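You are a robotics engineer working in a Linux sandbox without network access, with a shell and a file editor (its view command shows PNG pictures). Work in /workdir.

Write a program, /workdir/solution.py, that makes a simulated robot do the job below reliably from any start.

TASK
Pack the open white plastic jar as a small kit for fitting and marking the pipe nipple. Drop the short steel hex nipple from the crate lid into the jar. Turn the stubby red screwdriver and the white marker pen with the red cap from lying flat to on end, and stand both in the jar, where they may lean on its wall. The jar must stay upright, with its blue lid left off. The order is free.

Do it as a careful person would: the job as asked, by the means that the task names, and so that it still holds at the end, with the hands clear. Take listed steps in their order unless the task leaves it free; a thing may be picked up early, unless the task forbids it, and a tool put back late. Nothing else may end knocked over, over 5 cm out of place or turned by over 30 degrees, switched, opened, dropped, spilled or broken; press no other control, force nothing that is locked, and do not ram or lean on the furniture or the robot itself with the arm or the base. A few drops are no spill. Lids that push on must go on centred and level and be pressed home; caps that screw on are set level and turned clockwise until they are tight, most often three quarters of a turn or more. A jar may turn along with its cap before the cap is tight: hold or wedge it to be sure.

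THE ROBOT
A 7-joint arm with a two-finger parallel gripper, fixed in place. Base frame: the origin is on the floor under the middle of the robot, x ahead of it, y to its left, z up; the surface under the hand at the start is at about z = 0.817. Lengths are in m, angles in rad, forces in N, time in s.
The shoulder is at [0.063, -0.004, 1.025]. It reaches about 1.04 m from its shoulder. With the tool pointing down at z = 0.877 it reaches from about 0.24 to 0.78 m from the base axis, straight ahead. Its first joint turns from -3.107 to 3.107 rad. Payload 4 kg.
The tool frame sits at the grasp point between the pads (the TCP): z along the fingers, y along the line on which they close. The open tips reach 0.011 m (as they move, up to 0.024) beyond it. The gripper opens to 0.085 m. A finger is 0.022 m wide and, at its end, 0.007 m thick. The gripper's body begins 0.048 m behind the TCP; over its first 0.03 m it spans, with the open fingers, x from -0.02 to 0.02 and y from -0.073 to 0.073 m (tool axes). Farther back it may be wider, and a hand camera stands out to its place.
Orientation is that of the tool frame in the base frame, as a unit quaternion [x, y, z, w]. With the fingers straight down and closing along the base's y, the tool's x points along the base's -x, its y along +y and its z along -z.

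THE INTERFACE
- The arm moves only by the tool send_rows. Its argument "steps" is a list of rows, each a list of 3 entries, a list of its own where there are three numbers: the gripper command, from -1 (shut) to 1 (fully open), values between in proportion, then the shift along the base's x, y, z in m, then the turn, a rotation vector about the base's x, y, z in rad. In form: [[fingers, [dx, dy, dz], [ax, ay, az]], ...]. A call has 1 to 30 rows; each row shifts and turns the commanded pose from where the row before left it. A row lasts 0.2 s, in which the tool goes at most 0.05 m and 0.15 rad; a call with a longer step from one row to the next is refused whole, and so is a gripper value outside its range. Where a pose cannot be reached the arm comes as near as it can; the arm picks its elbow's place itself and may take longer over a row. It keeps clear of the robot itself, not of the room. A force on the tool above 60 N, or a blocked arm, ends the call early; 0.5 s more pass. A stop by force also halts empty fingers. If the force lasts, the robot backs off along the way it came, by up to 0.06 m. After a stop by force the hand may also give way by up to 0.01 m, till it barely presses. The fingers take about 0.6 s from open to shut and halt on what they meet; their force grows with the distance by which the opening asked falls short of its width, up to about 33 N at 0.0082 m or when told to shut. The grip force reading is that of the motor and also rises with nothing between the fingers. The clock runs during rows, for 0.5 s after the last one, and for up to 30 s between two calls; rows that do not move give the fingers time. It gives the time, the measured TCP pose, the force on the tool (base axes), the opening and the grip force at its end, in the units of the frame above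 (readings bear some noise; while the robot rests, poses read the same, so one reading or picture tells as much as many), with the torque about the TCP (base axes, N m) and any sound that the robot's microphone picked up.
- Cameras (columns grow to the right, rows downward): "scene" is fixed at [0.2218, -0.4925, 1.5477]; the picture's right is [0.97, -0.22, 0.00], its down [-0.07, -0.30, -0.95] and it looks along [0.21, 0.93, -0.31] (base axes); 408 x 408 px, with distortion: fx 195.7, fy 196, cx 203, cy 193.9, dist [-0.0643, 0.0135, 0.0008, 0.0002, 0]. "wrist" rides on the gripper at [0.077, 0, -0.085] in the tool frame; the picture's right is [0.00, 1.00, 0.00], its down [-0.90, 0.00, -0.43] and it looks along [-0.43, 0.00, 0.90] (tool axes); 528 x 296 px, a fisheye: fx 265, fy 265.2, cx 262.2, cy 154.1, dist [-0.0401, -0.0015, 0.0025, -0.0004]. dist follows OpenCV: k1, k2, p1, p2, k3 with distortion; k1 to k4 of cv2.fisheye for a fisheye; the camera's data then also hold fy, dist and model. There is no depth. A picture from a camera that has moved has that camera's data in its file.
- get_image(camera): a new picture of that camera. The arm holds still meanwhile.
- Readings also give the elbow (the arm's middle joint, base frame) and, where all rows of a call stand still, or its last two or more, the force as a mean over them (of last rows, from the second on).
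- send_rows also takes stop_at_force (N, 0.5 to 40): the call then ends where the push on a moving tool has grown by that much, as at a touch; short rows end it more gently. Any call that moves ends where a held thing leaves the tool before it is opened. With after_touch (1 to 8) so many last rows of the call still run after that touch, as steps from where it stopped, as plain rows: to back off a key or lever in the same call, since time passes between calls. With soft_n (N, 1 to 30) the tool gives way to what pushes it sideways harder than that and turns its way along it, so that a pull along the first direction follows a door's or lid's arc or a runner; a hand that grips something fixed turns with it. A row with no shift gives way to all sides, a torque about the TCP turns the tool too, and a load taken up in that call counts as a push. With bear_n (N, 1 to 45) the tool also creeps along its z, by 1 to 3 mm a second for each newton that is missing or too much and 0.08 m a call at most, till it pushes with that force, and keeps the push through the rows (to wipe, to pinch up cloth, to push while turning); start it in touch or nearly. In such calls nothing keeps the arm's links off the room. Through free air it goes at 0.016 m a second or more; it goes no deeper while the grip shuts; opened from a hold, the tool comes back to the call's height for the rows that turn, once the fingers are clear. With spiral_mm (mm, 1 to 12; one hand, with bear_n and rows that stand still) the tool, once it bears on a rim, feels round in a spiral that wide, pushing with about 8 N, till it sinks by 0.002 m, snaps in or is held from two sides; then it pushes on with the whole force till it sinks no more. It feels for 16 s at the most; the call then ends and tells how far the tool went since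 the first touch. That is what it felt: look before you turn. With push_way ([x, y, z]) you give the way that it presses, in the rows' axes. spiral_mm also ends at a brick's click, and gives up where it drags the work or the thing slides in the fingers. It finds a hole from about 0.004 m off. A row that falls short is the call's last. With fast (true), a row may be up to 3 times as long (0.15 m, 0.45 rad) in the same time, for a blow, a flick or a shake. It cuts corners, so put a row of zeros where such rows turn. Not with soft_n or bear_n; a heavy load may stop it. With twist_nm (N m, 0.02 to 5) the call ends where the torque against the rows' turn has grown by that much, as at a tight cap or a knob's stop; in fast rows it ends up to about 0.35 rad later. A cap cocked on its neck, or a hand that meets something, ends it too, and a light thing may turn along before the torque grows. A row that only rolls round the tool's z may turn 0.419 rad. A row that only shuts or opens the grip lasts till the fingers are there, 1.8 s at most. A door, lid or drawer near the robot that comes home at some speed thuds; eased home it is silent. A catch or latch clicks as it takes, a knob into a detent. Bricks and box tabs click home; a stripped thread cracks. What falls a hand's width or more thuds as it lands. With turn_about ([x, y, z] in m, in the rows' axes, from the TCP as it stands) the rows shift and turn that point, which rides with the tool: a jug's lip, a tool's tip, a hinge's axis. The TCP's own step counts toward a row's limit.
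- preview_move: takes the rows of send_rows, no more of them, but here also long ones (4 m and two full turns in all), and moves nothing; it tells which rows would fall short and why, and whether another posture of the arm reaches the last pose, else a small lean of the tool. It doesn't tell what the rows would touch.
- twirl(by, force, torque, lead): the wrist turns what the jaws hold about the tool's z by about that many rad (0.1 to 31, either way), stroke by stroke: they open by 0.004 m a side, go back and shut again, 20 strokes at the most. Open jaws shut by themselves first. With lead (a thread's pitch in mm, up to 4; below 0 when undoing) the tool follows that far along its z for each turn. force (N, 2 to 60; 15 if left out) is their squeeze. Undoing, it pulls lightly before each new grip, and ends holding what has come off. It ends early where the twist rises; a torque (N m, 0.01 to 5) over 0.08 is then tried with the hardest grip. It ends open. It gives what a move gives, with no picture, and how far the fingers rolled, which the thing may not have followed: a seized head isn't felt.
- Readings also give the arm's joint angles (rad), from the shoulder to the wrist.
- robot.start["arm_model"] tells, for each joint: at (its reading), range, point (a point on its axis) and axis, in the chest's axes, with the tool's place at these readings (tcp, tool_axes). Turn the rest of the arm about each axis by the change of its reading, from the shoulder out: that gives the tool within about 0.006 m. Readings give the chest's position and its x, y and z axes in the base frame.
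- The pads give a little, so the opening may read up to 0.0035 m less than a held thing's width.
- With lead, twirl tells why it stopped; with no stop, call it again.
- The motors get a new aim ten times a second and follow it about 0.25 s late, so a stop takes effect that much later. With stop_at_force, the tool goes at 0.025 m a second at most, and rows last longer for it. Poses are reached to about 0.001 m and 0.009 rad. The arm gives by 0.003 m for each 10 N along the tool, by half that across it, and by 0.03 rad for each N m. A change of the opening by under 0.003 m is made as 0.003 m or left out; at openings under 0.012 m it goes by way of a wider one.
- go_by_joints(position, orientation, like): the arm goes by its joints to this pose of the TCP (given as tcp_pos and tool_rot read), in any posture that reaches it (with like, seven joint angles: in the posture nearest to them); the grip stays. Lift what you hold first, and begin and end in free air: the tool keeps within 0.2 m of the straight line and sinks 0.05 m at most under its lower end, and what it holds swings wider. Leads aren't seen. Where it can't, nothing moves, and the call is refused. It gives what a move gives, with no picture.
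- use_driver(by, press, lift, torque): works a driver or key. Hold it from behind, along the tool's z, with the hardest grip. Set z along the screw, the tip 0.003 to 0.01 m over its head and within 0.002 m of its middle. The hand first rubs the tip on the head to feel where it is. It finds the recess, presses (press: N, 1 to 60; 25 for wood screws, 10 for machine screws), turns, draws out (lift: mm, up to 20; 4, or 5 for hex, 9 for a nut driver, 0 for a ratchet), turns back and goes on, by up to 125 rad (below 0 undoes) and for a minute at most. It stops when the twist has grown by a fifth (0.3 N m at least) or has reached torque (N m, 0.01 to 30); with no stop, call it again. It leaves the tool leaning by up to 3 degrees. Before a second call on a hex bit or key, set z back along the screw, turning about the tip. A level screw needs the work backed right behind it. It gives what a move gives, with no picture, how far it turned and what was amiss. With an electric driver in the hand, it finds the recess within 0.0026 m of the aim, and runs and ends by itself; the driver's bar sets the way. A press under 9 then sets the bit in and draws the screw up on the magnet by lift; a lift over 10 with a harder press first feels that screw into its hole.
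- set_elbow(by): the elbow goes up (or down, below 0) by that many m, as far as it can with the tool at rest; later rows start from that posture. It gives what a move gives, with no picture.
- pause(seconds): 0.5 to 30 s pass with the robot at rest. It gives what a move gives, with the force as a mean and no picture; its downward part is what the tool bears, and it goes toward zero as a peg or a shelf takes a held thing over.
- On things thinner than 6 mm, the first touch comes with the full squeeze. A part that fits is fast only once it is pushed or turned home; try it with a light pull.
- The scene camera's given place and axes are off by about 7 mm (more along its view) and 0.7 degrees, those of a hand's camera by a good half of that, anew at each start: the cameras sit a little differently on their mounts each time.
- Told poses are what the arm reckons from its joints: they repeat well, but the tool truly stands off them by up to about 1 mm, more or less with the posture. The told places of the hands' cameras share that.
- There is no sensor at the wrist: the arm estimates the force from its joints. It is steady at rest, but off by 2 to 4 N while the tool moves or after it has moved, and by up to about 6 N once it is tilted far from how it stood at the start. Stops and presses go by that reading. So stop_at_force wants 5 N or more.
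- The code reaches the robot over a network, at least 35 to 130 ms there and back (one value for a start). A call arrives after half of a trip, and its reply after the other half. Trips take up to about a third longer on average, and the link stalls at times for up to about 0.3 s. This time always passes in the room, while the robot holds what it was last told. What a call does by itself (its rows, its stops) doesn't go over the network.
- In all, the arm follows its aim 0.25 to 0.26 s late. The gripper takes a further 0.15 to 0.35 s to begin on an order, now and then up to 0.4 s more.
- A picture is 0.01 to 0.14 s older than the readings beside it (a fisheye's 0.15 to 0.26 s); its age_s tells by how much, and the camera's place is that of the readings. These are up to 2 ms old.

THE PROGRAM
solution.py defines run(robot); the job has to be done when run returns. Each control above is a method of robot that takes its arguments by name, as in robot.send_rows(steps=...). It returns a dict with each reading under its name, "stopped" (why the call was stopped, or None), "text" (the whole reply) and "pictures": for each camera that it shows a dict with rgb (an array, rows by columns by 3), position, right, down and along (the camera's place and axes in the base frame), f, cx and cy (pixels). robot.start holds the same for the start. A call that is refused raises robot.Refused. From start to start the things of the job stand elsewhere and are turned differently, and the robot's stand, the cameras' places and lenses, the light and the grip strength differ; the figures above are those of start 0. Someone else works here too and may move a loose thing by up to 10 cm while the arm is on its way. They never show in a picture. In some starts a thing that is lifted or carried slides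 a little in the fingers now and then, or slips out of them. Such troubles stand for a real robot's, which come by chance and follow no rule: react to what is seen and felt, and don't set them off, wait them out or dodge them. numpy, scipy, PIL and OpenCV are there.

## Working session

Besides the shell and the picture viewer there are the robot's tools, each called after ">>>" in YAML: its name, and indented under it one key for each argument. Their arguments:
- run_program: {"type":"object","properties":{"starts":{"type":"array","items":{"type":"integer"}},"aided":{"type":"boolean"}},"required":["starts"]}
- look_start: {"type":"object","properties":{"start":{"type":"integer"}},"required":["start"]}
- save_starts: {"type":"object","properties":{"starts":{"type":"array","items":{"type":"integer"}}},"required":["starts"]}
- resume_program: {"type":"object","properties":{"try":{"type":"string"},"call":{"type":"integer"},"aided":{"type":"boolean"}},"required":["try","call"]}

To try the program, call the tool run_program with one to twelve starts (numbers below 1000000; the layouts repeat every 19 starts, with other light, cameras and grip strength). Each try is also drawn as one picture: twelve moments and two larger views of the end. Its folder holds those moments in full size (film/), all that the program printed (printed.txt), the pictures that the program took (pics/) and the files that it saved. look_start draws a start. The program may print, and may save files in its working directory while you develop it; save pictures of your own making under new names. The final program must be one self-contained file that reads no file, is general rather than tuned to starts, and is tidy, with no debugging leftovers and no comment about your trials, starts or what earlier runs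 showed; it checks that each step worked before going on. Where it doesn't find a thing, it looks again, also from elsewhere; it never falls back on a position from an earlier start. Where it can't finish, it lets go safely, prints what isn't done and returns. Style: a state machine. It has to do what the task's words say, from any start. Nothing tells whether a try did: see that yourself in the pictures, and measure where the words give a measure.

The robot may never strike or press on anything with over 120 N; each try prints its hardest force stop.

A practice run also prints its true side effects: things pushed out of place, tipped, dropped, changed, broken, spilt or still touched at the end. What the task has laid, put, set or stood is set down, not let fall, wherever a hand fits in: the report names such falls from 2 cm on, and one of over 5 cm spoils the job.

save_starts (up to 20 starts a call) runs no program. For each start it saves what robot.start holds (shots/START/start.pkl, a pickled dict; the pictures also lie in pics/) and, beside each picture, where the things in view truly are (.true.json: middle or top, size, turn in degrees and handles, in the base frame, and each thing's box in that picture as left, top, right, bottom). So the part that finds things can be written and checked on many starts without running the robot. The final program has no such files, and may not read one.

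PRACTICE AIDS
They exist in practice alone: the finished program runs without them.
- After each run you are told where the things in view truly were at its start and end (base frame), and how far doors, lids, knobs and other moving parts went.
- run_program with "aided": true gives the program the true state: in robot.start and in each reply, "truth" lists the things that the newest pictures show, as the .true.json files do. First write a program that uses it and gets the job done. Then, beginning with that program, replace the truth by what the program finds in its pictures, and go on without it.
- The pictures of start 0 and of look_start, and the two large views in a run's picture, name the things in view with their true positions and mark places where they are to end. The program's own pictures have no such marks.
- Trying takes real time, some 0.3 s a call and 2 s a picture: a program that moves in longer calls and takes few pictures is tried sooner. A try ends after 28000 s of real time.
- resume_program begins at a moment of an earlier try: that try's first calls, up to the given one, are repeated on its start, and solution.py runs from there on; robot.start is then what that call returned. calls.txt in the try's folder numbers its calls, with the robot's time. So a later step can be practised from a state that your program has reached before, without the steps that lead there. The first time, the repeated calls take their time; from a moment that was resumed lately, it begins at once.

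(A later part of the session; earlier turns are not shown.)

```bash
cd /workdir && cat src/c1_view.py src/c2_rod.py
```

```text
# ------------------------------------------------------------------ pictures

CAMERA_MOUNT = np.array([0.077, 0.0, -0.085])
CAMERA_AXES = np.array([[0, 1, 0], [-0.902, 0, -0.432], [-0.432, 0, 0.902]]).T      # right, down, along


class Camera:
    """What is learnt about the wrist camera by looking at the jar."""

    def __init__(self):
        self.error = np.zeros(6)    # how it sits off its told place: shift and turn
        self.white = np.ones(3)     # its colour cast
        self.plank = None           # how cool in colour the bench's plank looks


class View:
    """A picture of the wrist camera."""

    def __init__(self, picture, pose, opening, camera):
        self.picture, self.pose, self.opening, self.camera = picture, pose, opening, camera
        self.rgb = picture["rgb"].astype(np.float32)
        self.smooth = cv2.GaussianBlur(self.rgb, (0, 0), 0.8)
        self.told_axes = np.column_stack([picture[key] for key in ("right", "down", "along")])
        self.free = self.find_free()
        red, green, blue = self.rgb.transpose(2, 0, 1)
        excess = red - green - 0.6 * np.maximum(green - blue, 0)
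        self.red = np.clip(np.minimum((excess / (red + green + 20) - 0.1) / 0.15,
                                      excess / (0.8 * np.maximum(cv2.dilate(excess, np.ones((5, 5))), 1))), 0, 1)

    @property
    def origin(self):
        return self.picture["position"] + self.told_axes @ self.camera.error[:3]

    @property
    def axes(self):
        return self.told_axes @ cv2.Rodrigues(self.camera.error[3:])[0]

    def spread(self, angle):
        """The fisheye's distance from the picture's middle, in focal lengths, at an angle off its axis."""
        return angle * (1 + angle ** 2 * np.polyval(self.picture["dist"][::-1], angle ** 2))

    def project(self, points):
        picture, local = self.picture, (points - self.origin) @ self.axes
        off = np.hypot(local[..., 0], local[..., 1]) + 1e-12
        scale = self.spread(np.minimum(np.arctan2(off, local[..., 2]), 1.5)) / off
        return local[..., :2] * scale[..., None] * (picture["f"], picture["fy"]) + (picture["cx"], picture["cy"])

    def on_plane(self, pixels, height):
        """Where the rays through these pixels meet a level plane."""
        picture, angles = self.picture, np.linspace(0, 1.5, 300)
        flat = (np.asarray(pixels) - (picture["cx"], picture["cy"])) / (picture["f"], picture["fy"])
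        angle = np.interp(np.linalg.norm(flat, axis=-1, keepdims=True), self.spread(angles), angles)
        rays = np.concatenate([np.sin(angle) * unit(flat), np.cos(angle)], axis=-1) @ self.axes.T
        return self.origin + rays * (height - self.origin[2]) / np.minimum(rays[..., 2:], -0.05)

    def find_free(self):
        """1 for the pixels that show the room, 0 for the hand and the lens's dark corners."""
        free = np.zeros(self.rgb.shape[:2], np.float32)
        cv2.circle(free, (int(self.picture["cx"]), int(self.picture["cy"])), int(1.01 * self.picture["f"]), 1, -1)
        hand = hand_points(self.opening)
        depth = finger_reach(self.opening) - hand[:, 2]
        pixels = self.project(self.pose.p + hand @ self.pose.R.T).astype(np.int32)
        for near, far in ((0, 0.013), (0.01, 0.04), (0.038, 0.09)):
            for side in (1, -1):
                part = (depth > near - 1e-6) & (depth < far) & (side * hand[:, 1] >= 0) & (hand[:, 0] < 0.04)
                cv2.fillConvexPoly(free, cv2.convexHull(pixels[part]), 0)
        return free

    def behind(self, things):
        """The same view, with the pixels on or next to these things counted as hidden."""
        view, covered = copy.copy(self), np.zeros_like(self.free)
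        for thing in things:
            pixels = self.project(thing.hoops()).astype(np.int32)
            for piece in zip(pixels, pixels[1:]):
                cv2.fillConvexPoly(covered, cv2.convexHull(np.vstack(piece)), 1)
        view.free = self.free * (1 - cv2.dilate(covered, np.ones((7, 7))))
        return view

    def sample(self, image, points):
        """The image's values where these points (a 2-d array of them) show."""
        pixels = self.project(points).astype(np.float32)
        return cv2.remap(image, pixels[..., 0], pixels[..., 1], cv2.INTER_LINEAR)

    def tones(self, points):
        """How light, how cool (blue against yellow) and how pink the picture is at these points, as logarithms."""
        red, green, blue = ((self.sample(self.smooth, points) + 8) / self.camera.white).transpose(2, 0, 1)
        return np.log([(red + green + blue) / 3, 2 * blue / (red + green), red / green]).astype(np.float32)

    def shows(self, points):
        return self.sample(self.free, np.reshape(points, (1, -1, 3)))[0] > 0.99


def level_grid(centre, half, step):
    """A square of points round the centre; rows run along y and columns along x."""
    ticks = np.arange(-int(half / step), int(half / step) + 1) * step
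    return centre + np.stack([*np.meshgrid(ticks, ticks), np.zeros((len(ticks),) * 2)], axis=-1)


def shifted(image, by):
    """The image as seen `by` (columns, rows) further on."""
    move = np.array([[1, 0, -by[0]], [0, 1, -by[1]]], float)
    return cv2.warpAffine(image, move, image.shape[1::-1], flags=cv2.INTER_NEAREST, borderMode=cv2.BORDER_REPLICATE)


def peaks(image, count, apart, least):
    """Rows and columns of the highest local peaks."""
    tops = np.argwhere((image >= cv2.dilate(image, np.ones((2 * apart + 1,) * 2))) & (image > least))
    return sorted(map(tuple, tops), key=lambda spot: -image[spot])[:count]


# ------------------------------------------------------------------ finding the jar

RIM = 0.0402                    # radius of the bright line on top of the wall
Rim = namedtuple("Rim", "centre pixels share")      # share: how much of the ring was seen


def ridge(inner, middle, outer):
    return middle - np.maximum(inner, outer) / 2 - (inner + outer) / 4


def trace_rim(view, centre, radius, free_size):
    """Follow the rim's bright line near a guess."""
    ways, light, circle = ring(72), view.rgb[..., 1:].mean(axis=2), np.array([*centre[:2], radius])
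    for reach in (0.003, 0.0015):
        offsets = np.arange(-reach - 0.002, reach + 0.0021, 0.0002)
        points = (*circle[:2], JAR_RIM) + ways[:, None] * (circle[2] + offsets[:, None])
        profile = view.sample(light, points)
        strength = ridge(profile[:, :-20], profile[:, 10:-10], profile[:, 20:])
        found = points[np.arange(len(ways)), strength.argmax(axis=1) + 10]
        found = found[(strength.max(axis=1) > 2) & view.shows(found)]
        if len(found) < 12:
            return None
        fit = least_squares(lambda c: np.append(np.linalg.norm(found[:, :2] - c[:2], axis=1) - c[2],
                                                (c[2] - RIM) * (0.01 if free_size else 10)),
                            circle, loss="cauchy", f_scale=0.0005, x_scale=0.001)
        circle, on_line = fit.x, np.abs(fit.fun[:-1]) < 0.0007
    return Rim(np.append(circle[:2], JAR_RIM), view.project(found[on_line]), on_line.sum() / len(ways))


def find_rim(view, near, reach, free_size=False):
    """The best thin bright ring of the jar's size, with a pale and plain inside, within reach of a point."""
    step = 0.00125
    grid = level_grid(np.append(near[:2], JAR_RIM), reach + 0.045, step)
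    rgb, free = view.sample(view.rgb, grid), view.sample(view.free, grid) > 0.99
    light = cv2.GaussianBlur(rgb[..., 1:].mean(axis=2), (0, 0), 0.5)
    radii = [0.033] + (list(np.arange(0.0365, 0.0446, 0.002)) if free_size else [RIM])
    votes = np.zeros((len(radii), *light.shape), np.float32)
    for way in ring(24)[:12, :2]:
        line = np.clip(ridge(shifted(light, -2 * way), light, shifted(light, 2 * way)) - 2, 0, 6) * free
        line = cv2.dilate(line, cv2.getStructuringElement(cv2.MORPH_CROSS, (3, 3))) / (24 * 6)
        for vote, radius in zip(votes, radii):
            vote += shifted(line, radius / step * way) + shifted(line, -radius / step * way)
    pale = (np.ptp(rgb, axis=2) < 0.22 * rgb.max(axis=2)) * (light > 45).astype(np.float32)
    collar = np.abs(np.linalg.norm(level_grid(np.zeros(3), 0.036, step), axis=2) - 0.033) < 0.003
    score = (votes[1:] - 0.7 * votes[0]) * np.minimum(cv2.filter2D(pale, -1, collar / collar.sum()) / 0.5, 1)
    rims = [trace_rim(view, grid[spot], radius, free_size)
            for radius, layer in zip(radii[1:], score) for spot in peaks(layer, 3, 3, 0.7 * score.max())]
    return max(filter(None, rims), key=lambda rim: rim.share, default=None)


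def fit_camera(views, rims, jar):
    """Set the views' shared camera error so that all of them show one rim; gives its middle and the misfit."""
    error = views[0].camera.error

    def misses(x):
        error[:] = x[:6]
        rings = [np.linalg.norm(view.on_plane(rim.pixels, JAR_RIM)[:, :2] - x[6:], axis=1) - RIM
                 for view, rim in zip(views, rims)]
        return np.concatenate([*rings, 0.002 * x[:6] / (0.004, 0.004, 0.008, 0.008, 0.008, 0.008)])

    x = least_squares(misses, np.append(np.zeros(6), jar[:2]), x_scale=0.001).x
    return np.append(x[6:], JAR_RIM), np.sqrt(np.mean(misses(x) ** 2))


def learn_colours(views, jar):
    """Take the camera's white from the jar's wall, and the plank's colour from round the jar's foot."""
    camera = views[0].camera
    wall = np.vstack([view.sample(view.smooth, jar + 0.036 * ring(40)[None])[0] for view in views]) + 8
    camera.white = np.median(wall / wall.mean(axis=1, keepdims=True), axis=0)
    around = np.append(jar[:2], BENCH) + 0.09 * ring(60)
    camera.plank = np.percentile(np.concatenate([view.tones(around[None])[1, 0, view.shows(around)] for view in views]), 25)


# ------------------------------------------------------------------ finding the rods

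class Patch:
    """The part of a view round a point, at about a millimetre a pixel, to compare models with."""

    FINE = 4                    # models are drawn this many times finer

    def __init__(self, view, points, margin):
        self.view = view
        per_metre = view.picture["f"] / np.linalg.norm(points.mean(axis=0) - view.origin)
        self.scale = min(1.0, 1000 / per_metre)
        pixels, limit = view.project(points), view.red.shape[::-1]
        self.corner = np.clip(pixels.min(axis=0) - margin * per_metre, 0, np.subtract(limit, 8)).astype(int)
        far = np.clip(pixels.max(axis=0) + margin * per_metre, self.corner + 8, limit).astype(int)
        window = np.s_[self.corner[1]:far[1], self.corner[0]:far[0]]
        self.red, self.free = (cv2.resize(image[window], None, fx=self.scale, fy=self.scale, interpolation=cv2.INTER_AREA)
                               for image in (view.red, view.free))

    def draw(self, things):
        """How red each pixel would be with these things in view."""
        canvas, pieces = np.zeros(np.multiply(self.red.shape, self.FINE), np.uint8), []
        for thing in things:
            pixels = (self.view.project(thing.hoops()) - self.corner + 0.5) * self.scale * self.FINE - 0.5
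            pixels = (8 * pixels).astype(np.int32)
            middles = thing.at((thing.shape.stations[1:] + thing.shape.stations[:-1]) / 2)
            distances = np.linalg.norm(middles - self.view.origin, axis=1)
            pieces += [(distances[k], pixels[k:k + 2].reshape(-1, 2), red)
                       for k, red in enumerate(thing.shape.colours == RED)]
        for _, pixels, red in sorted(pieces, key=lambda piece: -piece[0]):
            cv2.fillConvexPoly(canvas, cv2.convexHull(pixels), 255 * int(red), shift=3)
        return cv2.resize(canvas, self.red.shape[::-1], interpolation=cv2.INTER_AREA).astype(np.float32) / 255

    def misfit(self, things, blur):
        return cv2.GaussianBlur((self.draw(things) - self.red) * self.free, (0, 0), blur).ravel()


def fit_rod(patches, rod, spreads, others=(), blurs=(3, 1.2)):
    """Move the rod till its red parts match.  Each spread is a likely move: (shift of middle, change of axis)."""
    spreads = np.reshape(spreads, (-1, 6))
    steps = 0.0005 / np.linalg.norm(spreads * (1, 1, 1, 0.04, 0.04, 0.04), axis=1)

    def moved(x):
        move = x @ spreads
        return Thing(rod.shape, rod.centre + move[:3], unit(rod.axis + move[3:]))

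    def misfit(x, blur):
        return np.concatenate([0.5 * patch.misfit([moved(x), *others], blur) for patch in patches] + [x])

    x = np.zeros(len(spreads))
    for blur in blurs:
        now = misfit(x, blur)
        for _ in range(6):
            slopes = np.array([(misfit(x + step, blur) - now) / step.sum() for step in np.diag(steps)])
            change = np.linalg.solve(slopes @ slopes.T, -slopes @ now)
            trials = [(x + share * change, misfit(x + share * change, blur)) for share in (0.4, 1, 2)]
            best = min(trials, key=lambda trial: trial[1] @ trial[1])
            if best[1] @ best[1] > 0.998 * now @ now:
                break
            x, now = best
    return moved(x), now @ now


def red_match(patches, rod, others=()):
    """The overlap (0 to 1) of the red that is seen at the rod with the red that it should show."""
    both = either = 0.0
    for patch in patches:
        rest = patch.draw(others)
        own = np.maximum(patch.draw([rod, *others]) - rest, 0) * patch.free
        seen = np.maximum(patch.red - rest, 0) * patch.free * cv2.dilate(own, np.ones((7, 7)))
        both, either = both + np.minimum(own, seen).sum(), either + np.maximum(own, seen).sum()
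    return both / max(either, 40.0 * len(patches))


def level_moves(rod, shift, turn):
    """The spreads of a thing that may slide and swivel on the ground."""
    return [(shift, 0, 0, 0, 0, 0), (0, shift, 0, 0, 0, 0), (0, 0, 0, *(turn * np.cross(UP, rod.axis)))]


def free_moves(rod, shift, turn):
    side = unit(np.cross(UP + 1e-6, rod.axis))
    return [(*way, 0, 0, 0) for way in shift * np.eye(3)] + [(0, 0, 0, *(turn * way))
                                                            for way in (side, np.cross(rod.axis, side))]


def patches_of(views, thing, margin=0.015):
    return [Patch(view, thing.hoops().reshape(-1, 3), margin) for view in views]


def likeness(view, rods):
    """For rods of one shape lying flat: how well (0 to 1) the picture shows the colour of each stretch."""
    shape = rods[0].shape
    stations = np.arange(0.003 - shape.half, shape.half - 0.004, 0.002)
    colours, radii = shape.colours[np.searchsorted(shape.stations, stations) - 1], shape.radius(stations)[:, None]
    points, axes = np.array([rod.at(stations) for rod in rods]), np.array([rod.axis for rod in rods])[:, None]
    aside = unit(np.cross(view.origin - points, axes))
    facing = points + radii * np.cross(axes, aside)
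    body, left, right = (view.tones(at) for at in (facing, *(points + side * (radii + 0.008) * aside for side in (1, -1))))
    grey = (body[1] - np.minimum(left[1], right[1]) - 0.02) / 0.04
    signs = {RED: view.sample(view.red, facing),
             BLACK: (np.maximum(left[0], right[0]) - body[0] - 0.2) / 0.2,
             WHITE: np.minimum(grey, (body[0] - np.minimum(left[0], right[0]) + 0.4) / 0.2),
             STEEL: (body[1] - np.maximum(left[1], right[1])) / 0.04}
    free = view.sample(view.free, facing)
    stretches = np.split(np.arange(len(stations)), np.flatnonzero(np.diff(colours)) + 1)
    return np.mean([np.mean((free * np.clip(signs[colours[part[0]]], 0, 1) + 0.3 * (1 - free))[:, part], axis=1)
                    for part in stretches], axis=0)


def find_rods(view, shape):
    """Matches (0 to 1) and poses of the lying rods of this shape that the picture's red spots suggest, the best first."""
    _, _, stats, middles = cv2.connectedComponentsWithStats((view.red * view.free > 0.5).astype(np.uint8))
    anchor = 0.002 if shape is SCREWDRIVER else 0.046       # station of its largest red part
    height, found = BENCH + shape.rest + 0.7 * shape.radius(anchor), []
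    for area, spot in zip(stats[1:, cv2.CC_STAT_AREA], view.on_plane(middles[1:], height)):
        distance = np.linalg.norm(spot - view.origin)
        if distance > 0.55 or not 1e-4 < area * (distance / view.picture["f"]) ** 2 < 2e-3:
            continue
        rods = [shape.lying(spot - anchor * level(angle), angle) for angle in rad(np.arange(0, 360, 3))]
        likes = likeness(view, rods)
        if likes.max() > 0.5:
            rod = rods[np.argmax(likes + np.roll(likes, 1) + np.roll(likes, -1))]
            patches = patches_of([view], rod, 0.025)
            rod = fit_rod(patches, rod, level_moves(rod, 0.01, 0.3))[0]
            found.append((red_match(patches, rod) * likeness(view, [rod])[0], rod))
    return sorted(found, key=lambda find: -find[0])


def find_rod_in_jar(patches, shape, jar, others):
    """The pose, standing or leaning on the jar's floor, in which the rod best explains the red that is seen."""
    def on_floor(foot, top, end):
        reach = min(np.linalg.norm(top - foot), 1.75 * shape.half)
        way = unit(reach * unit(top - foot) + np.sqrt(4 * shape.half ** 2 - reach ** 2) * UP)
        return Thing(shape, np.append(jar[:2], JAR_FLOOR) + foot + shape.half * way, end * way)

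    def cost(choice):
        return np.sum(patches[len(patches) // 2].misfit([on_floor(*choice), *others], 2) ** 2)

    feet = np.vstack([np.zeros(3), 0.017 * ring(6), 0.033 * ring(12)])
    tops = np.vstack([np.zeros(3), 0.012 * ring(8), 0.024 * ring(16)])
    if shape is MARKER:
        tops = np.vstack([tops, 0.036 * ring(20), 0.05 * ring(24), 0.064 * ring(28)])
    choices = sorted(((share * 0.03 * unit(top), top, end) for top in tops for share in (-1, 0, 0.7)
                      for end in ((1, -1) if shape is MARKER else (1,))), key=cost)[:5]
    fits = []
    for choice in [min(((foot, top, end) for foot in feet), key=cost) for _, top, end in choices]:
        rod = on_floor(*choice)
        way = choice[2] * rod.axis
        moves = [(*(0.002 * UP), 0, 0, 0)] + [(*move, 0, 0, 0) for move in 0.015 * ring(4)[:2]]
        moves += [(*(shape.half * move), *(choice[2] * move)) for move in 0.3 * np.cross(way, ring(4)[:2])]
        fits.append(fit_rod(patches, rod, moves, others))
    return min(fits, key=lambda fit: fit[1])[0]
```

```bash
cd /workdir && cat src/c3_nipple.py src/c_truth.py src/d_plan.py
```

```text
# ------------------------------------------------------------------ finding the nipple

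STRIPE = 0.0165                 # height above the ground at which the nipple's top is seen


def soft(margin):
    return np.clip(margin / 0.003 + 0.5, 0, 1)


def stripe_match(view, grid, angles):
    """For each heading and point of the grid, how well the colours correlate with a nipple's.

    The steel mirrors the grey ceiling along its top and the warm wood down its flanks.
    """
    cool, free = view.tones(grid)[1], view.sample(view.free, grid)
    offsets, matches = level_grid(np.zeros(3), 0.026, grid[0, 1, 0] - grid[0, 0, 0]), []
    for angle in angles:
        along, across = np.abs(offsets @ level(angle)), np.abs(offsets @ level(angle + np.pi / 2))
        window = soft(0.022 - along) * soft(0.013 - across)
        stripe = soft(0.0172 - along) * (soft(0.0055 - across) - 0.25 * soft(0.002 - np.abs(across - 0.0085)))
        seen, c, cc, s, ss, cs = (cv2.filter2D(free * cool ** a, -1, window * stripe ** b / window.sum())
                                  for a, b in ((0, 0), (1, 0), (2, 0), (0, 1), (0, 2), (1, 1)))
        spreads = (np.abs(seen * cc - c * c) + 0.012 ** 2) * (np.abs(seen * ss - s * s) + 1e-4)
        matches.append((seen * cs - c * s) / np.sqrt(spreads) * (seen > 0.85))
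    return np.array(matches)


def steel_doubt(view, nipple):
    """0 where the stripe looks like the nipple in all that is checked; more for each way in which it does not."""
    along, across = np.meshgrid(np.arange(-36, 37), np.arange(-20, 21))
    points = nipple.at(along / 1000) + across[..., None] / 1000 * np.cross(UP, nipple.axis)
    tones = view.tones(points + (STRIPE - NIPPLE.rest) * UP)
    light, cool = tones[:2]

    def typical(part):
        return np.median(tones[:, part], axis=1)

    middle, sides, body = np.abs(across) < 4, np.abs(across) > 13, (np.abs(along) < 19) & (np.abs(across) < 11)
    top, wood = typical(middle & body), typical(sides & (np.abs(along) < 16))
    flanks = [cool[body & (a * along > 3) & (b * across > 7)].mean() for a in (1, -1) for b in (1, -1)]
    ends = [(typical(middle & end), typical(sides & end)) for end in (along > 25, along < -25)]
    goes_on = max(min((end[1] - beside[1]) / max(top[1] - wood[1], 0.06),
                      1.5 - np.linalg.norm((end - top) / (0.4, 0.08, 0.04))) for end, beside in ends)
    checks = [(top[1], -0.06, 0.01, 0.04), (top[2], 0, 0.026, 0.025),                       # grey on top
              (wood[1], -0.25, -0.065, 0.03), (top[1] - max(flanks), 0.04, 1, 0.05),        # wood all round
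              (np.percentile(light[body], 10) - wood[0], -0.65, -0.15, 0.25),               # shaded, but not black
              ((light - cv2.blur(light, (9, 1)))[body].std(), 0.04, 0.2, 0.03),             # threaded
              (typical(middle & (np.abs(along) < 3))[0] - typical(body)[0], 0, 9, 0.3),     # a bright hexagon
              (goes_on, -9, 0.3, 0.6), (max(end[2] for end, _ in ends), -9, 0.12, 0.3)]     # no part of a tool
    return sum(max(low - value, value - high, 0) / scale for value, low, high, scale in checks)


def find_nipples(views, near, reach, grounds, angles=rad(np.arange(0, 180, 15))):
    """Scores (1 at best) and poses of what looks like a lying nipple within reach of a point, the best first."""
    found = []
    for ground in grounds:
        grid = level_grid(np.append(near[:2], ground + STRIPE), reach + 0.026, 0.0015 if reach > 0.05 else 0.001)
        matches = np.mean([stripe_match(view, grid, angles) for view in views], axis=0)
        for spot in peaks(matches.max(axis=0) * (np.linalg.norm((grid - near)[..., :2], axis=2) < reach), 25, 6, 0.35):
            profile = matches[:, spot[0], spot[1]]
            weights = np.maximum(profile - 0.85 * profile.max(), 0)
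            nipple = NIPPLE.lying(grid[spot], np.angle(weights @ np.exp(2j * angles)) / 2, ground)
            found.append((profile.max() - 0.3 * np.mean([steel_doubt(view, nipple) for view in views]), nipple))
    return sorted(found, key=lambda find: -find[0])


def find_nipple_in_jar(views, jar):
    """The outline of a nipple that best fits the edges on the jar's plain floor, and how clearly it shows."""
    grid = level_grid(np.append(jar[:2], JAR_FLOOR + NIPPLE.rest), 0.05, 0.001)
    slopes, seen = np.zeros((*grid.shape[:2], 2)), np.zeros(grid.shape[:2])
    for view in views:
        pixels = view.project(grid)
        open_to_view = view.sample(view.free, grid) > 0.99
        for height in (JAR_RIM, JAR_FLOOR):
            open_to_view &= np.linalg.norm(view.on_plane(pixels, height)[..., :2] - jar[:2], axis=2) < JAR_BORE - 0.003
        slopes += np.stack(np.gradient(view.tones(grid)[0])[::-1], axis=2) * open_to_view[..., None]
        seen += open_to_view
    slopes /= np.maximum(seen, 1)[..., None]
    outline = np.array([(u, side * (11.5 if u == 0 else 9.2), 0, side) for u in range(-16, 17, 4) for side in (1, -1)]
                       + [(side * 18.5, v, side, 0) for v in (-6, -2, 2, 6) for side in (1, -1)])
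    middles = np.argwhere(np.linalg.norm((grid - jar)[..., :2], axis=2) < 0.027)
    best = (-np.inf, None)
    for angle in rad(np.arange(0, 180, 7.5)):
        axes = np.array([level(angle)[:2], level(angle + np.pi / 2)[:2]])
        rows, columns = np.rint(middles[:, None] + (outline[:, :2] @ axes)[:, ::-1]).astype(int).transpose(2, 0, 1)
        across = np.abs(np.sum(slopes[rows, columns] * (outline[:, 2:] @ axes), axis=2))
        edges = np.tanh((2 * across - np.linalg.norm(slopes[rows, columns], axis=2)) / 0.08)
        scores = np.mean((edges - 0.25) * (seen[rows, columns] > 0), axis=1)
        scores[np.linalg.norm((grid[rows, columns] - jar)[..., :2], axis=2).max(axis=1) > JAR_BORE + 0.001] = -1
        if scores.max() > best[0]:
            best = scores.max(), NIPPLE.lying(grid[tuple(middles[scores.argmax()])], angle, JAR_FLOOR)
    return best

CAMERA_MOUNT = np.array([0.077, 0.0, -0.085])
CAMERA_AXES = np.array([[0, 1, 0], [-0.902, 0, -0.432], [-0.432, 0, 0.902]]).T
def from_truth(T):
    T={t['name']:t for t in T}; out={}
    if 'white parts jar' in T: out['jar']=np.array([*T['white parts jar']['centre'][:2],JAR_RIM])
    t=T.get('steel hex nipple')
    if t: out[NIPPLE]=Thing(NIPPLE,np.array(t['centre']),level(rad(t['yaw']+90)) if abs(t['tilt']-90)<45 else UP)
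    t=T.get('stubby screwdriver')
    if t:
        ax=unit(np.array(t['handles'][0])-t['centre'])
        if abs(ax[2])<0.5: ax=-level(rad(t['yaw']))*np.hypot(*ax[:2])+ax[2]*UP
        u=unit(UP-ax*ax[2]); k=np.clip(np.cos(rad(t['tilt']))/max(u[2],0.1),-1,1)
        if k>0.93 and t['tilt']<80:
            ax=level(heading(ax))*np.cos(rad(t['tilt']))+np.sign(ax[2]+1e-9)*np.sin(rad(t['tilt']))*UP; u=unit(UP-ax*ax[2]); k=1
        out[SCREWDRIVER]=Thing(SCREWDRIVER,np.array(t['centre'])-0.0022*k*u,unit(ax+k*0.114*u))
    t=T.get('marker pen'); c=T.get('marker cap')
    if t:
        ax=unit(np.array(c['centre'])-t['centre']) if c else level(rad(t['yaw']-90))
        out[MARKER]=Thing(MARKER,np.array(t['centre'])+0.0055*ax,ax)
    return out
class Eyes:
    def __init__(s,robot,arm): s.robot,s.arm=robot,arm
    def look(s):
        r=s.robot.get_image(camera='wrist'); return from_truth(r['truth'])
    def calibrate(s,vs,w): return True
    def note(s,v,w):
        if 'jar' in v: w.jar=v['jar']
        for sh in (SCREWDRIVER,MARKER):
            if sh in v: w.things[sh]=v[sh]
    def guesses(s,v,sh,w): return [v[sh]] if sh in v else []
    def measure(s,vs,g,w):
        for v in vs: s.note(v,w)
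        return vs[-1].get(g.shape)
    def confirm(s,v,vs,t,w):
        n=v.get(t.shape)
        if n is None or np.linalg.norm(n.centre-t.centre)>0.01: return None
        return n if n.axis@t.axis>0 else n._replace(axis=-n.axis)
    def bare_test(s,vs,w,t):
        m=s.marker0
        def f(laid,margin):
            d=np.array([m.axis@(p-m.centre) for p in laid.at(np.array([-1,1])*laid.shape.half)])
            return d.max()<0.18-margin and d.min()>-0.115+margin/2
        return f
    def in_hand(s,v,load): return v[load.shape].in_tool(s.arm.pose) if load.shape in v and load.shape is MARKER else load
    def follow_jar(s,v,w,load):
        if 'jar' in v: w.jar=v['jar']
        return True
    def contents(s,vs,w):
        for v in vs:
            s.note(v,w)
            if NIPPLE in v: w.things[NIPPLE]=v[NIPPLE]
_note=Eyes.note
def note2(s,v,w):
    if MARKER in v and not hasattr(s,'marker0'): s.marker0=v[MARKER]._replace(axis=level(np.pi) if v[MARKER].centre[1]>0 else level(np.pi/2))
    _note(s,v,w)
Eyes.note=note2

# ------------------------------------------------------------------ planning

class World:
    """Where the jar and the things were last seen."""

    def __init__(self):
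        self.jar = None             # middle of the rim
        self.things = {}

    def gap(self, points, radii=0.0, ignore=None):
        """The least distance from these points (or balls) to the jar's wall and to the things."""
        across = np.linalg.norm(points[:, :2] - self.jar[:2], axis=1)
        outside = np.maximum(JAR_BORE - across, across - JAR_RADIUS)
        above = points[:, 2] - JAR_RIM
        gaps = np.where(above > 0, np.hypot(np.maximum(outside, 0), above), outside)
        for shape, thing in self.things.items():
            if shape is not ignore:
                centres, sizes = thing.balls()
                near = np.linalg.norm(points - thing.centre, axis=1) < shape.half + 0.05
                distance = np.linalg.norm(points[near, None] - centres, axis=2) - sizes
                gaps[near] = np.minimum(gaps[near], distance.min(axis=1))
        return np.min(gaps - radii)

    def in_jar(self, thing):
        lower_end = thing.at(-np.sign(thing.axis[2]) * thing.shape.half)
        return np.linalg.norm(lower_end[:2] - self.jar[:2]) < JAR_RADIUS and lower_end[2] < JAR_RIM - 0.03

    def ceiling(self, ignore=None):
        """The height above which the way is free."""
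        return max([JAR_RIM] + [t.highest() for s, t in self.things.items() if s is not ignore]) + 0.02


Grip = namedtuple("Grip", "station turn tilt width opening")    # turn: the hand's yaw less the thing's heading


def grip_pose(thing, grip):
    """The pose whose pads lie across the thing at the grip's station, their corners just off the ground."""
    point = thing.at(grip.station)
    below = thing.shape.rest + grip.station * np.sin(thing.shape.slope) - 0.0012
    past = min((below - 0.011 * abs(np.sin(grip.tilt))) / np.cos(grip.tilt), 0.014)
    pose = Pose(point, heading(thing.axis) + grip.turn, grip.tilt)
    return pose.shifted((past - finger_reach(grip.width)) * pose.R[:, 2])


def upper_end(load):
    """The end (+1 or -1) of a rod, given in the tool frame, that is in the fingers and will be on top."""
    return -np.sign(load.axis[0] + load.axis[2])


def standing_pose(load, yaw, foot, top):
    """The pose that holds the rod (tool frame) with its free end on `foot`, pointing at `top`."""
    end, way = upper_end(load), unit(top - foot)
    tilt = np.arctan2(-end * load.axis[0], -end * load.axis[2]) - np.arcsin(way @ level(yaw))
    pose = Pose(np.zeros(3), yaw, tilt, -np.arctan2(way @ level(yaw + np.pi / 2), way[2]))
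    return pose.shifted(foot - pose.R @ load.at(-end * load.shape.half))


def packing_grips(shape):
    """Grips from which a thing can go straight into the jar, the best first."""
    if shape is NIPPLE:
        sides = [Grip(0, turn, rad(tilt), 0.024, 0.034) for tilt in (0, -15, 15, -30, 30, -42) for turn in (0, np.pi)]
        ends = [Grip(0, turn, rad(tilt), 0.037, 0.048) for tilt in (0, -15, 15, -30, 30, -42) for turn in rad([90, 270])]
        return sides + ends
    if shape is SCREWDRIVER:
        return [Grip(0.028, 0, rad(tilt), 0.036, 0.056) for tilt in (-52, -47, -56)]
    return [Grip(0.040 * end, turn, rad(tilt), 0.018, 0.038)
            for tilt in (-40, -34) for end, turn in ((-1, np.pi), (1, 0))]


def turning_grips(shape):
    """Grips for moving a rod on the bench, the best first."""
    stations = (0.020, 0.028, -0.015) if shape is SCREWDRIVER else (0, -0.02, 0.02, -0.045, 0.045)
    return [Grip(s, turn, rad(tilt), 2 * shape.radius(s), 2 * shape.radius(s) + margin)
            for margin in (0.02, 0.01) for s in stations for tilt in (0, -15, 15, -30, 30, -45) for turn in (0, np.pi)]


class Planner:
    """Chooses grips, ways and release poses that the arm reaches and that touch nothing."""

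    def __init__(self, arm, world):
        self.arm, self.world = arm, world
        self.hulls = {}

    def hull(self, pose, opening):
        key = round(opening, 3)
        if key not in self.hulls:
            self.hulls[key] = hand_points(key)
        return pose.p + self.hulls[key] @ pose.R.T

    def raised(self, pose, height, load=None):
        """The pose, lifted till hand and load (given in the tool frame) are above that height."""
        lowest = self.hull(pose, 0.03)[:, 2].min()
        if load:
            lowest = min(lowest, load.in_base(pose).lowest())
        return pose.shifted(max(0.0, height - lowest) * UP)

    def route(self, a, b, height, load=None):
        """Poses up from a, across above that height and down to b; None where the joints forbid it."""
        top_a, top_b = self.raised(a, height, load), self.raised(b, height, load)
        best, best_slack = None, 0.03
        for tilt in (None, rad(-15), 0.0, rad(-30), rad(15)):
            stops = [top_a, top_b]
            if tilt is not None:
                stops[1:1] = [top_a._replace(tilt=tilt), top_b._replace(tilt=tilt)]
            poses = [self.raised(pose, height, load)
                     for start, end in zip(stops, stops[1:]) for pose in self.arm.sweep(start, end)]
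            slack = self.arm.slack(*poses[1:], b)
            if slack > best_slack:
                best, best_slack = poses + [b], slack
            if slack > 0.12:
                break
        return best

    def view_pose(self, point, height):
        """A pose with the camera that high above the point, looking down as nearly as the arm can."""
        bearing = self.arm.polar(point)[0]
        for back in (0, 0.05, 0.1, 0.15, 0.2, -0.05, -0.1):
            for tilt in rad([-25, -35, -12, 0]):
                pose = Pose(np.zeros(3), bearing + np.pi, tilt)
                pose = pose.shifted((*point[:2], height) - pose.R @ CAMERA_MOUNT - back * level(bearing))
                if self.arm.slack(pose) > 0.1:
                    return pose
        return None

    def aimed_pose(self, point, distance, roll, tilt, aside):
        """A pose that shows the point from that distance, `aside` (right, down) of the picture's middle."""
        pose = Pose(np.zeros(3), self.arm.polar(point)[0] + np.pi + roll, tilt)
        return pose.shifted(point - pose.R @ (CAMERA_MOUNT + CAMERA_AXES @ (*aside, distance)))

    def rate_grip(self, thing, grip):
        """Room for the hand (m) and for the joints (rad) on the way down to this grip."""
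        pose = grip_pose(thing, grip)
        slack = self.arm.slack(pose, self.raised(pose, self.world.ceiling()))
        if slack <= 0:
            return -1.0, slack
        hull = self.hull(pose, grip.opening)
        if hull[(hull - pose.p) @ pose.R[:, 2] < -0.04, 2].min() < thing.lowest() + 0.012:
            return -1.0, slack
        return self.world.gap(hull, ignore=thing.shape), slack

    def choose_grip(self, thing, grips, gap=0.008, slack=0.12):
        for grip in grips:
            room = self.rate_grip(thing, grip)
            if room[0] > gap and room[1] > slack:
                return grip
        return None

    def choose_lay(self, thing, grip, is_bare):
        """A place and heading near by where the rod, held in that grip, can be laid for packing."""
        shape = thing.shape
        held, start = thing.at(grip.station), grip_pose(thing, grip)
        load = thing.in_tool(start)
        options = []
        for distance in (0, 0.03, 0.06, 0.09, 0.12, 0.16):
            for way in np.linspace(0, 2 * np.pi, 12 if distance else 1, endpoint=False):
                spot = held + distance * level(way)
                bearing = self.arm.polar(spot)[0]
                for side in rad([90, -90, 110, -110, 130, -130, 70, -70]):
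                    axis = level(bearing + side)
                    swing = np.arccos(np.clip(axis @ unit(thing.axis * (1, 1, 0)), -1, 1))
                    cost = distance + 0.01 * swing + 0.03 * abs(abs(side) - rad(100))
                    options.append((cost, shape.lying(spot - grip.station * axis, bearing + side)))
        for margin in (0.04, 0.02):
            for _, laid in sorted(options, key=lambda option: option[0]):
                if not is_bare(laid, margin) or self.world.gap(*laid.balls(), ignore=shape) < margin:
                    continue
                end = grip_pose(laid, grip)
                if (self.choose_grip(laid, [grip], 0.01) and self.choose_grip(laid, packing_grips(shape), 0.02, 0.2)
                        and self.route(start, end, self.world.ceiling(), load)):
                    return laid
        return None

    def choose_foot(self, shape, end, avoid):
        """The place on the jar's floor, as near the middle as may be, where the rod has room to go down."""
        best, best_score = None, -np.inf
        for x in np.arange(-0.027, 0.0271, 0.0015):
            for y in np.arange(-0.027, 0.0271, 0.0015):
                off = np.hypot(x, y)
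                foot = np.append(self.world.jar[:2] + (x, y), JAR_FLOOR)
                if off > 0.028 or any(np.linalg.norm((x, y) - spot) < 0.008 for spot in avoid):
                    continue
                way = unit(np.array([-x, -y, 0.075])) if shape is SCREWDRIVER else UP
                gap = self.world.gap(*Thing(shape, foot + shape.half * way, end * way).balls(), ignore=shape)
                score = 10 * min(gap, 0.006) - off
                if score > best_score:
                    best, best_score = foot, score
        return best

    def choose_stand(self, load, start, avoid):
        """Poses for going into the jar and for letting go of the rod (tool frame), or None.

        The marker stands on its flat end wherever there is room.  The screwdriver is safe from
        skidding only with its tip in the middle: it goes in beside the nipple and edges it away.
        """
        world, shape = self.world, load.shape
        first = self.choose_foot(shape, upper_end(load), avoid)
        last, lean = (np.append(world.jar[:2], JAR_FLOOR), 0.007) if shape is SCREWDRIVER else (first, 0.0)
        height, options = world.ceiling(shape), []
        for yaw in rad(np.arange(0, 360, 10)):
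            poses = [standing_pose(load, yaw, foot, last + 0.075 * UP + lean * level(yaw)) for foot in (first, last)]
            slack = self.arm.slack(*poses, *(self.raised(pose, height, load) for pose in poses))
            if slack > 0.06:
                gaps = [world.gap(self.hull(pose, shape.width + more), ignore=shape)
                        for pose, more in zip(poses, (0, 0.007))]
                roll = [(p.yaw - self.arm.polar(p.p)[0]) % (2 * np.pi) for p in (start, poses[1])]
                score = 150 * np.minimum(gaps, 0.005).sum() + 3 * min(slack, 0.4) - 0.15 * abs(roll[0] - roll[1])
                if min(gaps) > -0.003:
                    options.append((score, poses))
        for _, poses in sorted(options, key=lambda option: -option[0]):
            if self.route(start, self.raised(poses[1], height, load), height, load):
                return poses
        return None

    def choose_drop(self, load, opening, start):
        """The pose that holds the nipple (tool frame) deep in the jar, to one side of its middle."""
        bearing = self.arm.polar(self.world.jar)[0]
        roll = np.clip((start.yaw - self.arm.polar(start.p)[0]) % (2 * np.pi), rad(60), rad(300))
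        pose = Pose(self.world.jar + 0.04 * UP, bearing + roll, 0.0)
        pose = pose.shifted(0.006 * pose.R[:, 0])
        while pose.p[2] > JAR_FLOOR + 0.04:
            lower = pose.shifted(-0.002 * UP)
            if min(self.world.gap(self.hull(lower, opening), ignore=NIPPLE),
                   self.world.gap(*load.in_base(lower).balls(), ignore=NIPPLE)) < 0.003:
                break
            pose = lower
        return pose
```

```bash
cd /workdir && cat src/e_job.py src/z_debug.py src/x_collect.py
```

```text
# ------------------------------------------------------------------ the job

class Job:
    """The state machine: each state is a method that returns the next one, or None at the end."""

    ORDER = (NIPPLE, SCREWDRIVER, MARKER)
    TRIES = 9                   # for each thing
    MAX_LEAN = rad(38)
    CALIBRATION_VIEWS = ((0.27, 0, -25, (0, 0)), (0.19, 85, -25, (0.11, -0.03)), (0.19, 85, 0, (-0.07, -0.02)),
                         (0.17, 0, -15, (0, 0.02)), (0.19, -85, -25, (-0.11, -0.03)), (0.21, -85, -45, (0.07, -0.04)))

    def __init__(self, robot):
        self.arm, self.world = Arm(robot), World()
        self.planner, self.eyes = Planner(self.arm, self.world), Eyes(robot, self.arm)
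        self.home = self.arm.polar(self.arm.p)[0]
        self.tries = dict.fromkeys(self.ORDER, 0)
        self.packed = set()
        self.shape = self.grip = self.lay = self.load = self.entry = self.release = None
        self.views = []
        self.failed_grips, self.blocked_feet = [], []

    # -- moves

    def travel(self, pose):
        """Go over everything to the pose."""
        arm = self.arm
        height = self.world.ceiling(self.load and self.shape)
        for _ in range(2):
            route = self.planner.route(arm.pose, pose, height, self.load)
            if route and arm.follow(route):
                return True
            if self.load and not self.holding():
                return False
            free = [self.planner.raised(p, height + 0.06, self.load) for p in (arm.pose, pose)]
            arm.follow(free[:1])
            if arm.slack(free[1]) < 0 or not arm.swing(free[1]):
                free[1] = self.planner.view_pose(0.45 * level(arm.polar(pose.p)[0]), BENCH + 0.42)
                arm.swing(free[1])
        return False

    def look_from(self, point, height):
        pose = self.planner.view_pose(point, height)
        if pose is None or not self.travel(self.planner.raised(pose, self.world.ceiling())):
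            return []
        if abs(self.arm.reading["joint angles"][2]) > 0.3 and self.arm.p[2] > self.world.ceiling() + 0.07:
            self.arm.swing(self.arm.pose)
        return [self.eyes.look()]

    def look_closely(self, point):
        """Two views from above, a little apart."""
        side = 0.04 * level(self.arm.polar(point)[0] + np.pi / 2)
        return self.look_from(point + side, BENCH + 0.3) + self.look_from(point - side, BENCH + 0.26)

    def holding(self):
        return self.grip.width - 0.007 < self.arm.opening < self.grip.width + 0.005

    def let_go(self):
        """Open a little and draw the fingers back along their length."""
        self.arm.grip(self.arm.opening + 0.007)
        self.load = None
        pose = self.arm.pose
        self.arm.follow([pose.shifted(0.01 * UP - 0.05 * pose.R[:, 2])], step=0.012)

    # -- states

    def survey(self):
        """Look round till the jar and both rods have been seen."""
        self.arm.swing(self.planner.view_pose(self.arm.shoulder + 0.4 * level(self.home), BENCH + 0.36))
        for offset in rad([0, -45, 45, -90, 90, -22, 22, -68, 68]):
            for view in self.look_from(self.arm.shoulder + 0.4 * level(self.home + offset), BENCH + 0.34):
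                self.eyes.note(view, self.world)
            if self.world.jar is not None and SCREWDRIVER in self.world.things and MARKER in self.world.things:
                break
        if self.world.jar is None:
            print("The jar was not found.")
            return self.finish
        return self.calibrate

    def calibrate(self):
        """Look at the jar's rim from several sides to learn how the camera really sits on the hand."""
        views = []
        for distance, roll, tilt, aside in self.CALIBRATION_VIEWS:
            pose = self.planner.aimed_pose(self.world.jar, distance, rad(roll), rad(tilt), aside)
            pose = self.planner.raised(pose, self.world.ceiling() + 0.02)
            if self.arm.slack(pose) > 0.05 and self.travel(pose):
                views.append(self.eyes.look())
        return self.choose if self.eyes.calibrate(views, self.world) else self.survey

    def choose(self):
        """Take up the first thing that is not in the jar yet."""
        self.load = None
        for shape in self.ORDER:
            if shape not in self.packed and self.tries[shape] < self.TRIES:
                if shape is not self.shape:
                    self.failed_grips, self.blocked_feet = [], []
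                self.shape = shape
                self.tries[shape] += 1
                return self.locate
        return self.finish

    def search_points(self):
        known = self.world.things.get(self.shape)
        if known:
            yield known.centre
        for distance in (0.66, 0.4) if self.shape is NIPPLE else (0.4, 0.66):
            for offset in rad([0, -35, 35, -70, 70]):
                yield self.arm.shoulder + distance * level(self.home + offset)

    def locate(self):
        """Find the thing where it was last seen or, failing that, anywhere on the bench."""
        shape, world = self.shape, self.world
        self.arm.grip(0.085)
        for point in list(self.search_points()):
            for view in self.look_from(point, BENCH + 0.3):
                self.eyes.note(view, world)
                for guess in self.eyes.guesses(view, shape, world):
                    views = self.look_closely(guess.centre)
                    thing = self.eyes.measure(views, guess, world)
                    if thing:
                        world.things[shape] = thing
                        self.views = views
                        return self.inspect if world.in_jar(thing) else self.plan
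        world.things.pop(shape, None)
        self.tries[shape] += 3
        return self.inspect

    def plan(self):
        """Choose a grip that packs the thing or, if there is none, one that lays it better."""
        thing, planner = self.world.things[self.shape], self.planner
        self.lay = None
        packing = [g for g in packing_grips(self.shape) if g not in self.failed_grips]
        turning = [g for g in turning_grips(self.shape) if g not in self.failed_grips and self.shape is not NIPPLE]
        for gap, slack in ((0.008, 0.12), (0.002, 0.06), (-0.006, 0.06)):
            self.grip = planner.choose_grip(thing, packing, gap, slack)
            if self.grip:
                return self.pick
            for grip in turning:
                if planner.choose_grip(thing, [grip], gap, slack):
                    self.grip = grip
                    self.lay = planner.choose_lay(thing, grip, self.eyes.bare_test(self.views, self.world, thing))
                    if self.lay:
                        return self.pick
        self.failed_grips = []
        self.tries[self.shape] += 2
        return self.choose

    def pick(self):
        """Hover, make sure that the thing still lies there, grip it and lift it."""
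        arm, grip, thing = self.arm, self.grip, self.world.things[self.shape]
        arm.grip(grip.opening)
        hover = grip_pose(thing, grip).shifted(0.06 * UP)
        if not self.travel(self.planner.raised(hover, self.world.ceiling())):
            self.failed_grips.append(grip)
            return self.choose
        for height in (None, 0.045):
            if height:
                arm.follow([grip_pose(thing, grip).shifted(height * UP)])
            view = self.eyes.look()
            thing = self.eyes.confirm(view, self.views, thing, self.world)
            if thing is None:
                return self.choose
        self.world.things[self.shape] = thing
        pose = grip_pose(thing, grip)
        arm.follow([pose.shifted(0.035 * UP)])
        arm.lower(pose)
        if arm.p[2] < pose.p[2] + 0.004:
            arm.grip(0)
            if self.holding():
                self.load = thing.in_tool(arm.pose)
                self.load = self.load._replace(centre=self.load.centre * (1, 0, 1))
                arm.follow([arm.pose.shifted(0.025 * UP)], step=0.015)
                return self.turn if self.lay else self.carry
            arm.grip(grip.opening)
        self.failed_grips.append(grip)
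        arm.follow([arm.pose.shifted(0.05 * UP)])
        return self.choose

    def lost(self):
        """The thing has left the fingers: look for it from where it fell."""
        print(f"The {self.shape.name} slipped out of the fingers.")
        self.world.things[self.shape] = self.shape.lying(self.arm.p, 0.0)
        return self.choose

    def turn(self):
        """Lay the rod down with its new heading."""
        arm, world, load = self.arm, self.world, self.load
        end = grip_pose(self.lay, self.grip)
        above = end.shifted(0.025 * UP)
        route = self.planner.route(arm.pose, above, max(BENCH, world.things[self.shape].lowest()) + 0.02, load)
        if route and all(min(world.gap(self.planner.hull(p, arm.opening), ignore=self.shape),
                             world.gap(*load.in_base(p).balls(), ignore=self.shape)) > 0.004 for p in route[2:]):
            arrived = self.holding() and arm.follow(route)
        else:
            arrived = self.holding() and self.travel(above)
        if not self.holding():
            return self.lost
        if not arrived:
            self.failed_grips.append(self.grip)
        return self.set_down

    def set_down(self):
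        """Lower the thing till it touches the bench, and let go."""
        arm = self.arm
        arm.lower(arm.pose.shifted((LID - 0.005 - self.load.in_base(arm.pose).lowest()) * UP))
        self.world.things[self.shape] = self.load.in_base(arm.pose)
        arm.grip(self.grip.opening)
        self.load = None
        arm.follow([arm.pose.shifted(0.05 * UP)], step=0.02)
        return self.choose

    def aim(self):
        """Choose how to go into the jar and where to let go, for the load as it now sits in the fingers."""
        if self.shape is NIPPLE:
            poses = [self.planner.choose_drop(self.load, self.arm.opening + 0.006, self.arm.pose)] * 2
        else:
            poses = self.planner.choose_stand(self.load, self.arm.pose, self.blocked_feet)
        self.entry, self.release = poses or (None, None)
        return poses is not None

    def carry(self):
        """Bring the thing beside the jar, look at both, then bring it over the jar and look again."""
        world, height = self.world, self.world.ceiling(self.shape)
        if not self.holding():
            return self.lost
        if not self.aim():
            return self.put_back
        beside = world.jar + 0.07 * level(self.arm.polar(world.jar)[0]) + 0.04 * level(self.release.yaw)
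        for goal in (Pose(beside, self.release.yaw, 0.0), None):
            arrived = self.travel(self.planner.raised(goal or self.release, height, self.load))
            if not self.holding():
                return self.lost
            if not arrived:
                return self.put_back
            view = self.eyes.look()
            self.load = self.eyes.in_hand(view, self.load)
            if goal and not self.eyes.follow_jar(view, world, self.load) or not self.aim():
                return self.put_back
        return self.drop if self.shape is NIPPLE else self.stand

    def put_back(self):
        """Take the thing back to where it lay."""
        self.failed_grips.append(self.grip)
        self.travel(grip_pose(self.world.things[self.shape], self.grip).shifted(0.03 * UP))
        return self.set_down if self.holding() else self.lost

    def drop(self):
        """Reach into the jar and let the nipple go."""
        arm = self.arm
        arm.follow([self.planner.raised(self.release, JAR_RIM + 0.008, self.load)])
        arm.lower(self.release)
        self.world.things[NIPPLE] = self.load.in_base(arm.pose)
        self.let_go()
        return self.inspect

    def stand(self):
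        """Lower the rod till it touches the jar's floor, bring its foot into place, and let go."""
        arm, entry, release = self.arm, self.entry, self.release
        above = [self.planner.raised(pose, self.world.ceiling(self.shape), self.load) for pose in (release, entry)]
        if not (self.travel(above[0]) and arm.follow(above[1:])):
            return self.put_back if self.holding() else self.lost
        arm.lower(entry.shifted(-0.004 * UP))
        if not self.holding():
            self.world.things.pop(self.shape)
            self.load = None
            arm.follow(above[::-1])
            return self.inspect
        short = (arm.p[2] - entry.p[2]) * UP
        if short[2] > 0.008:
            foot = self.load.in_base(entry).at(-upper_end(self.load) * self.shape.half)
            self.blocked_feet.append(foot[:2] - self.world.jar[:2])
            arm.follow(above[::-1], step=0.02)
            return self.carry if len(self.blocked_feet) < 4 else self.put_back
        if np.linalg.norm(entry.R - release.R) > 0.02:
            arm.follow([pose.shifted(short + 0.003 * UP) for pose in (entry, release)], step=0.002, turn=0.02)
            arm.follow([release.shifted(short)], step=0.002)
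        self.world.things[self.shape] = self.load.in_base(arm.pose)
        self.let_go()
        return self.inspect

    def inspect(self):
        """Look into the jar and note what is packed."""
        self.load = None
        self.arm.follow([self.planner.raised(self.arm.pose, self.world.ceiling())])
        self.arm.grip(0.085)
        side = 0.025 * level(self.arm.polar(self.world.jar)[0] + np.pi / 2)
        views = []
        for shift in (side, 0, -side):
            views += self.look_from(self.world.jar + shift, BENCH + 0.3)
        self.eyes.contents(views, self.world)
        self.packed = {shape for shape, thing in self.world.things.items()
                       if self.world.in_jar(thing) and (shape is NIPPLE or thing.lean() < self.MAX_LEAN)}
        for shape, thing in self.world.things.items():
            if self.world.in_jar(thing) and shape not in self.packed:
                self.tries[shape] = self.TRIES
        return self.choose

    def finish(self):
        """Take the hand clear and tell what is left undone."""
        self.arm.follow([self.planner.raised(self.arm.pose, self.world.ceiling() + 0.08)])
        undone = [shape.name for shape in self.ORDER if shape not in self.packed]
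        print("Not packed: " + ", ".join(undone) + "." if undone else "All three things are in the jar.")


def run(robot):
    state = Job(robot).survey
    while state:
        state = state()

import pickle, sys, traceback, time as _time
class _Spy:
    def __init__(s,robot): s.r=robot; s.start=robot.start; s.Refused=robot.Refused; s.log=[]; s.last=robot.start; s.state=''; s.n=0; s.verbose=[]
    def __getattr__(s,name):
        f=getattr(s.r,name)
        def g(**k):
            r=f(**k); s.n+=1
            if name=='get_image':
                import cv2
                p=dict(r['pictures'][k['camera']]); p['png']=cv2.imencode('.png',p.pop('rgb'))[1].tobytes()
                s.log.append(dict(state=s.state,call=s.n,pic=p,truth=r.get('truth'),reading={a:b for a,b in s.last.items() if a not in('pictures','truth')},shape=s.job.shape and s.job.shape.name,held=s.job.load is not None))
            elif 'tcp_pos' in r:
                s.last=r
                bad='out of reach' in r['text']
                if r['stopped'] or bad: print('    call',s.n,name,'|',(r['stopped'] or '')[:70],'|','SHORT' if bad else '',r['tcp_pos'],r['grip_width'],r['contact_force'],r['joint angles'] if bad else '')
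                elif name=='go_by_joints': print('    call',s.n,'by joints')
            return r
        return g
def _d(t): return '%s c=%s hd=%.0f pitch=%.0f'%(t.shape.name[:3],np.round(t.centre,4).tolist(),np.degrees(heading(t.axis)),np.degrees(np.arcsin(np.clip(t.axis[2],-1,1))))
def run(robot):
    spy=_Spy(robot); job=Job(spy); spy.job=job; state=job.survey
    if '_resume' in globals(): state=_resume(job)
    try:
        while state:
            spy.state=n=state.__name__; t0=_time.process_time()
            state=state()
            extra=''
            if n=='locate' and job.shape in job.world.things: extra=_d(job.world.things[job.shape])+' jar %s'%np.round(job.world.jar[:2],4)
            if n=='plan': extra='%s lay %s'%(job.grip and np.round([job.grip.station,np.degrees(job.grip.turn),np.degrees(job.grip.tilt),job.grip.opening],3).tolist(),job.lay and _d(job.lay))
            if n in('pick','carry') and job.load: extra='w %.4f load %s'%(job.arm.opening,_d(job.load))
            if n=='pick' and job.shape in job.world.things: extra+=' at '+_d(job.world.things[job.shape])
            if n in('stand','drop') and job.shape in job.world.things: extra=_d(job.world.things[job.shape])+' off %s tilt %.0f'%(np.round(job.world.things[job.shape].centre[:2]-job.world.jar[:2],4),np.degrees(job.release.tilt))+' yaw %.0f entry %.0f %.0f'%(np.degrees(job.release.yaw),np.degrees(job.entry.tilt),np.degrees(job.entry.bank))
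            if n=='inspect': extra='jar %s '%np.round(job.world.jar[:2],4)+' | '.join(_d(t) for t in job.world.things.values() if job.world.in_jar(t))
            if n!='choose': print('[%d %.0fs cpu%.1f] %s %s'%(spy.n,spy.last['time'],_time.process_time()-t0,n,extra))
    finally:
        pickle.dump(spy.log,open('log.pkl','wb'))
        print('\n'*3+' '*2400+'.')

def _resume(job):
    rng=np.random.default_rng(int(abs(job.arm.p[0])*1e6+job.arm.robot.start['pictures']['wrist']['f']*1000))
    S=dict(k=0,home=None)
    spots=[(.055,0,LID),(0,-.10,BENCH),(-.03,.1,LID),(.03,-.025,LID),(-.05,-.025,LID),(-.25,-.13,BENCH),(0,0,LID)]
    def scan():
        t=job.world.things[NIPPLE]
        for _ in range(2): job.look_from(t.centre+(*rng.uniform(-.13,.13,2),0),BENCH+.28)
        return job.plan
    def move():
        t=job.world.things[NIPPLE]
        if not job.holding(): return job.lost
        if S['home'] is None: S['home']=t.centre.copy(); S['R']=np.eye(2) if t.centre[1]>0 else np.array([[0,1],[-1,0]])
        if S['k']>=len(spots): return job.finish
        x,y,z=spots[S['k']]; S['k']+=1
        for _ in range(60):
            lay=NIPPLE.lying(S['home'][:2]+S['R']@(x,y),rng.uniform(0,2*np.pi),z)
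            if job.planner.choose_grip(lay,[job.grip],.005,.1) and job.planner.choose_grip(lay,packing_grips(NIPPLE),.005,.12): break
        job.travel(grip_pose(lay,job.grip).shifted(.04*UP))
        job.tries[NIPPLE]=0
        return job.set_down if job.holding() else job.lost
    loc=job.locate
    def locate():
        n=loc(); return scan if n==job.plan else n
    job.locate=locate; job.carry=move; job.ORDER=(NIPPLE,)
    return job.survey
```

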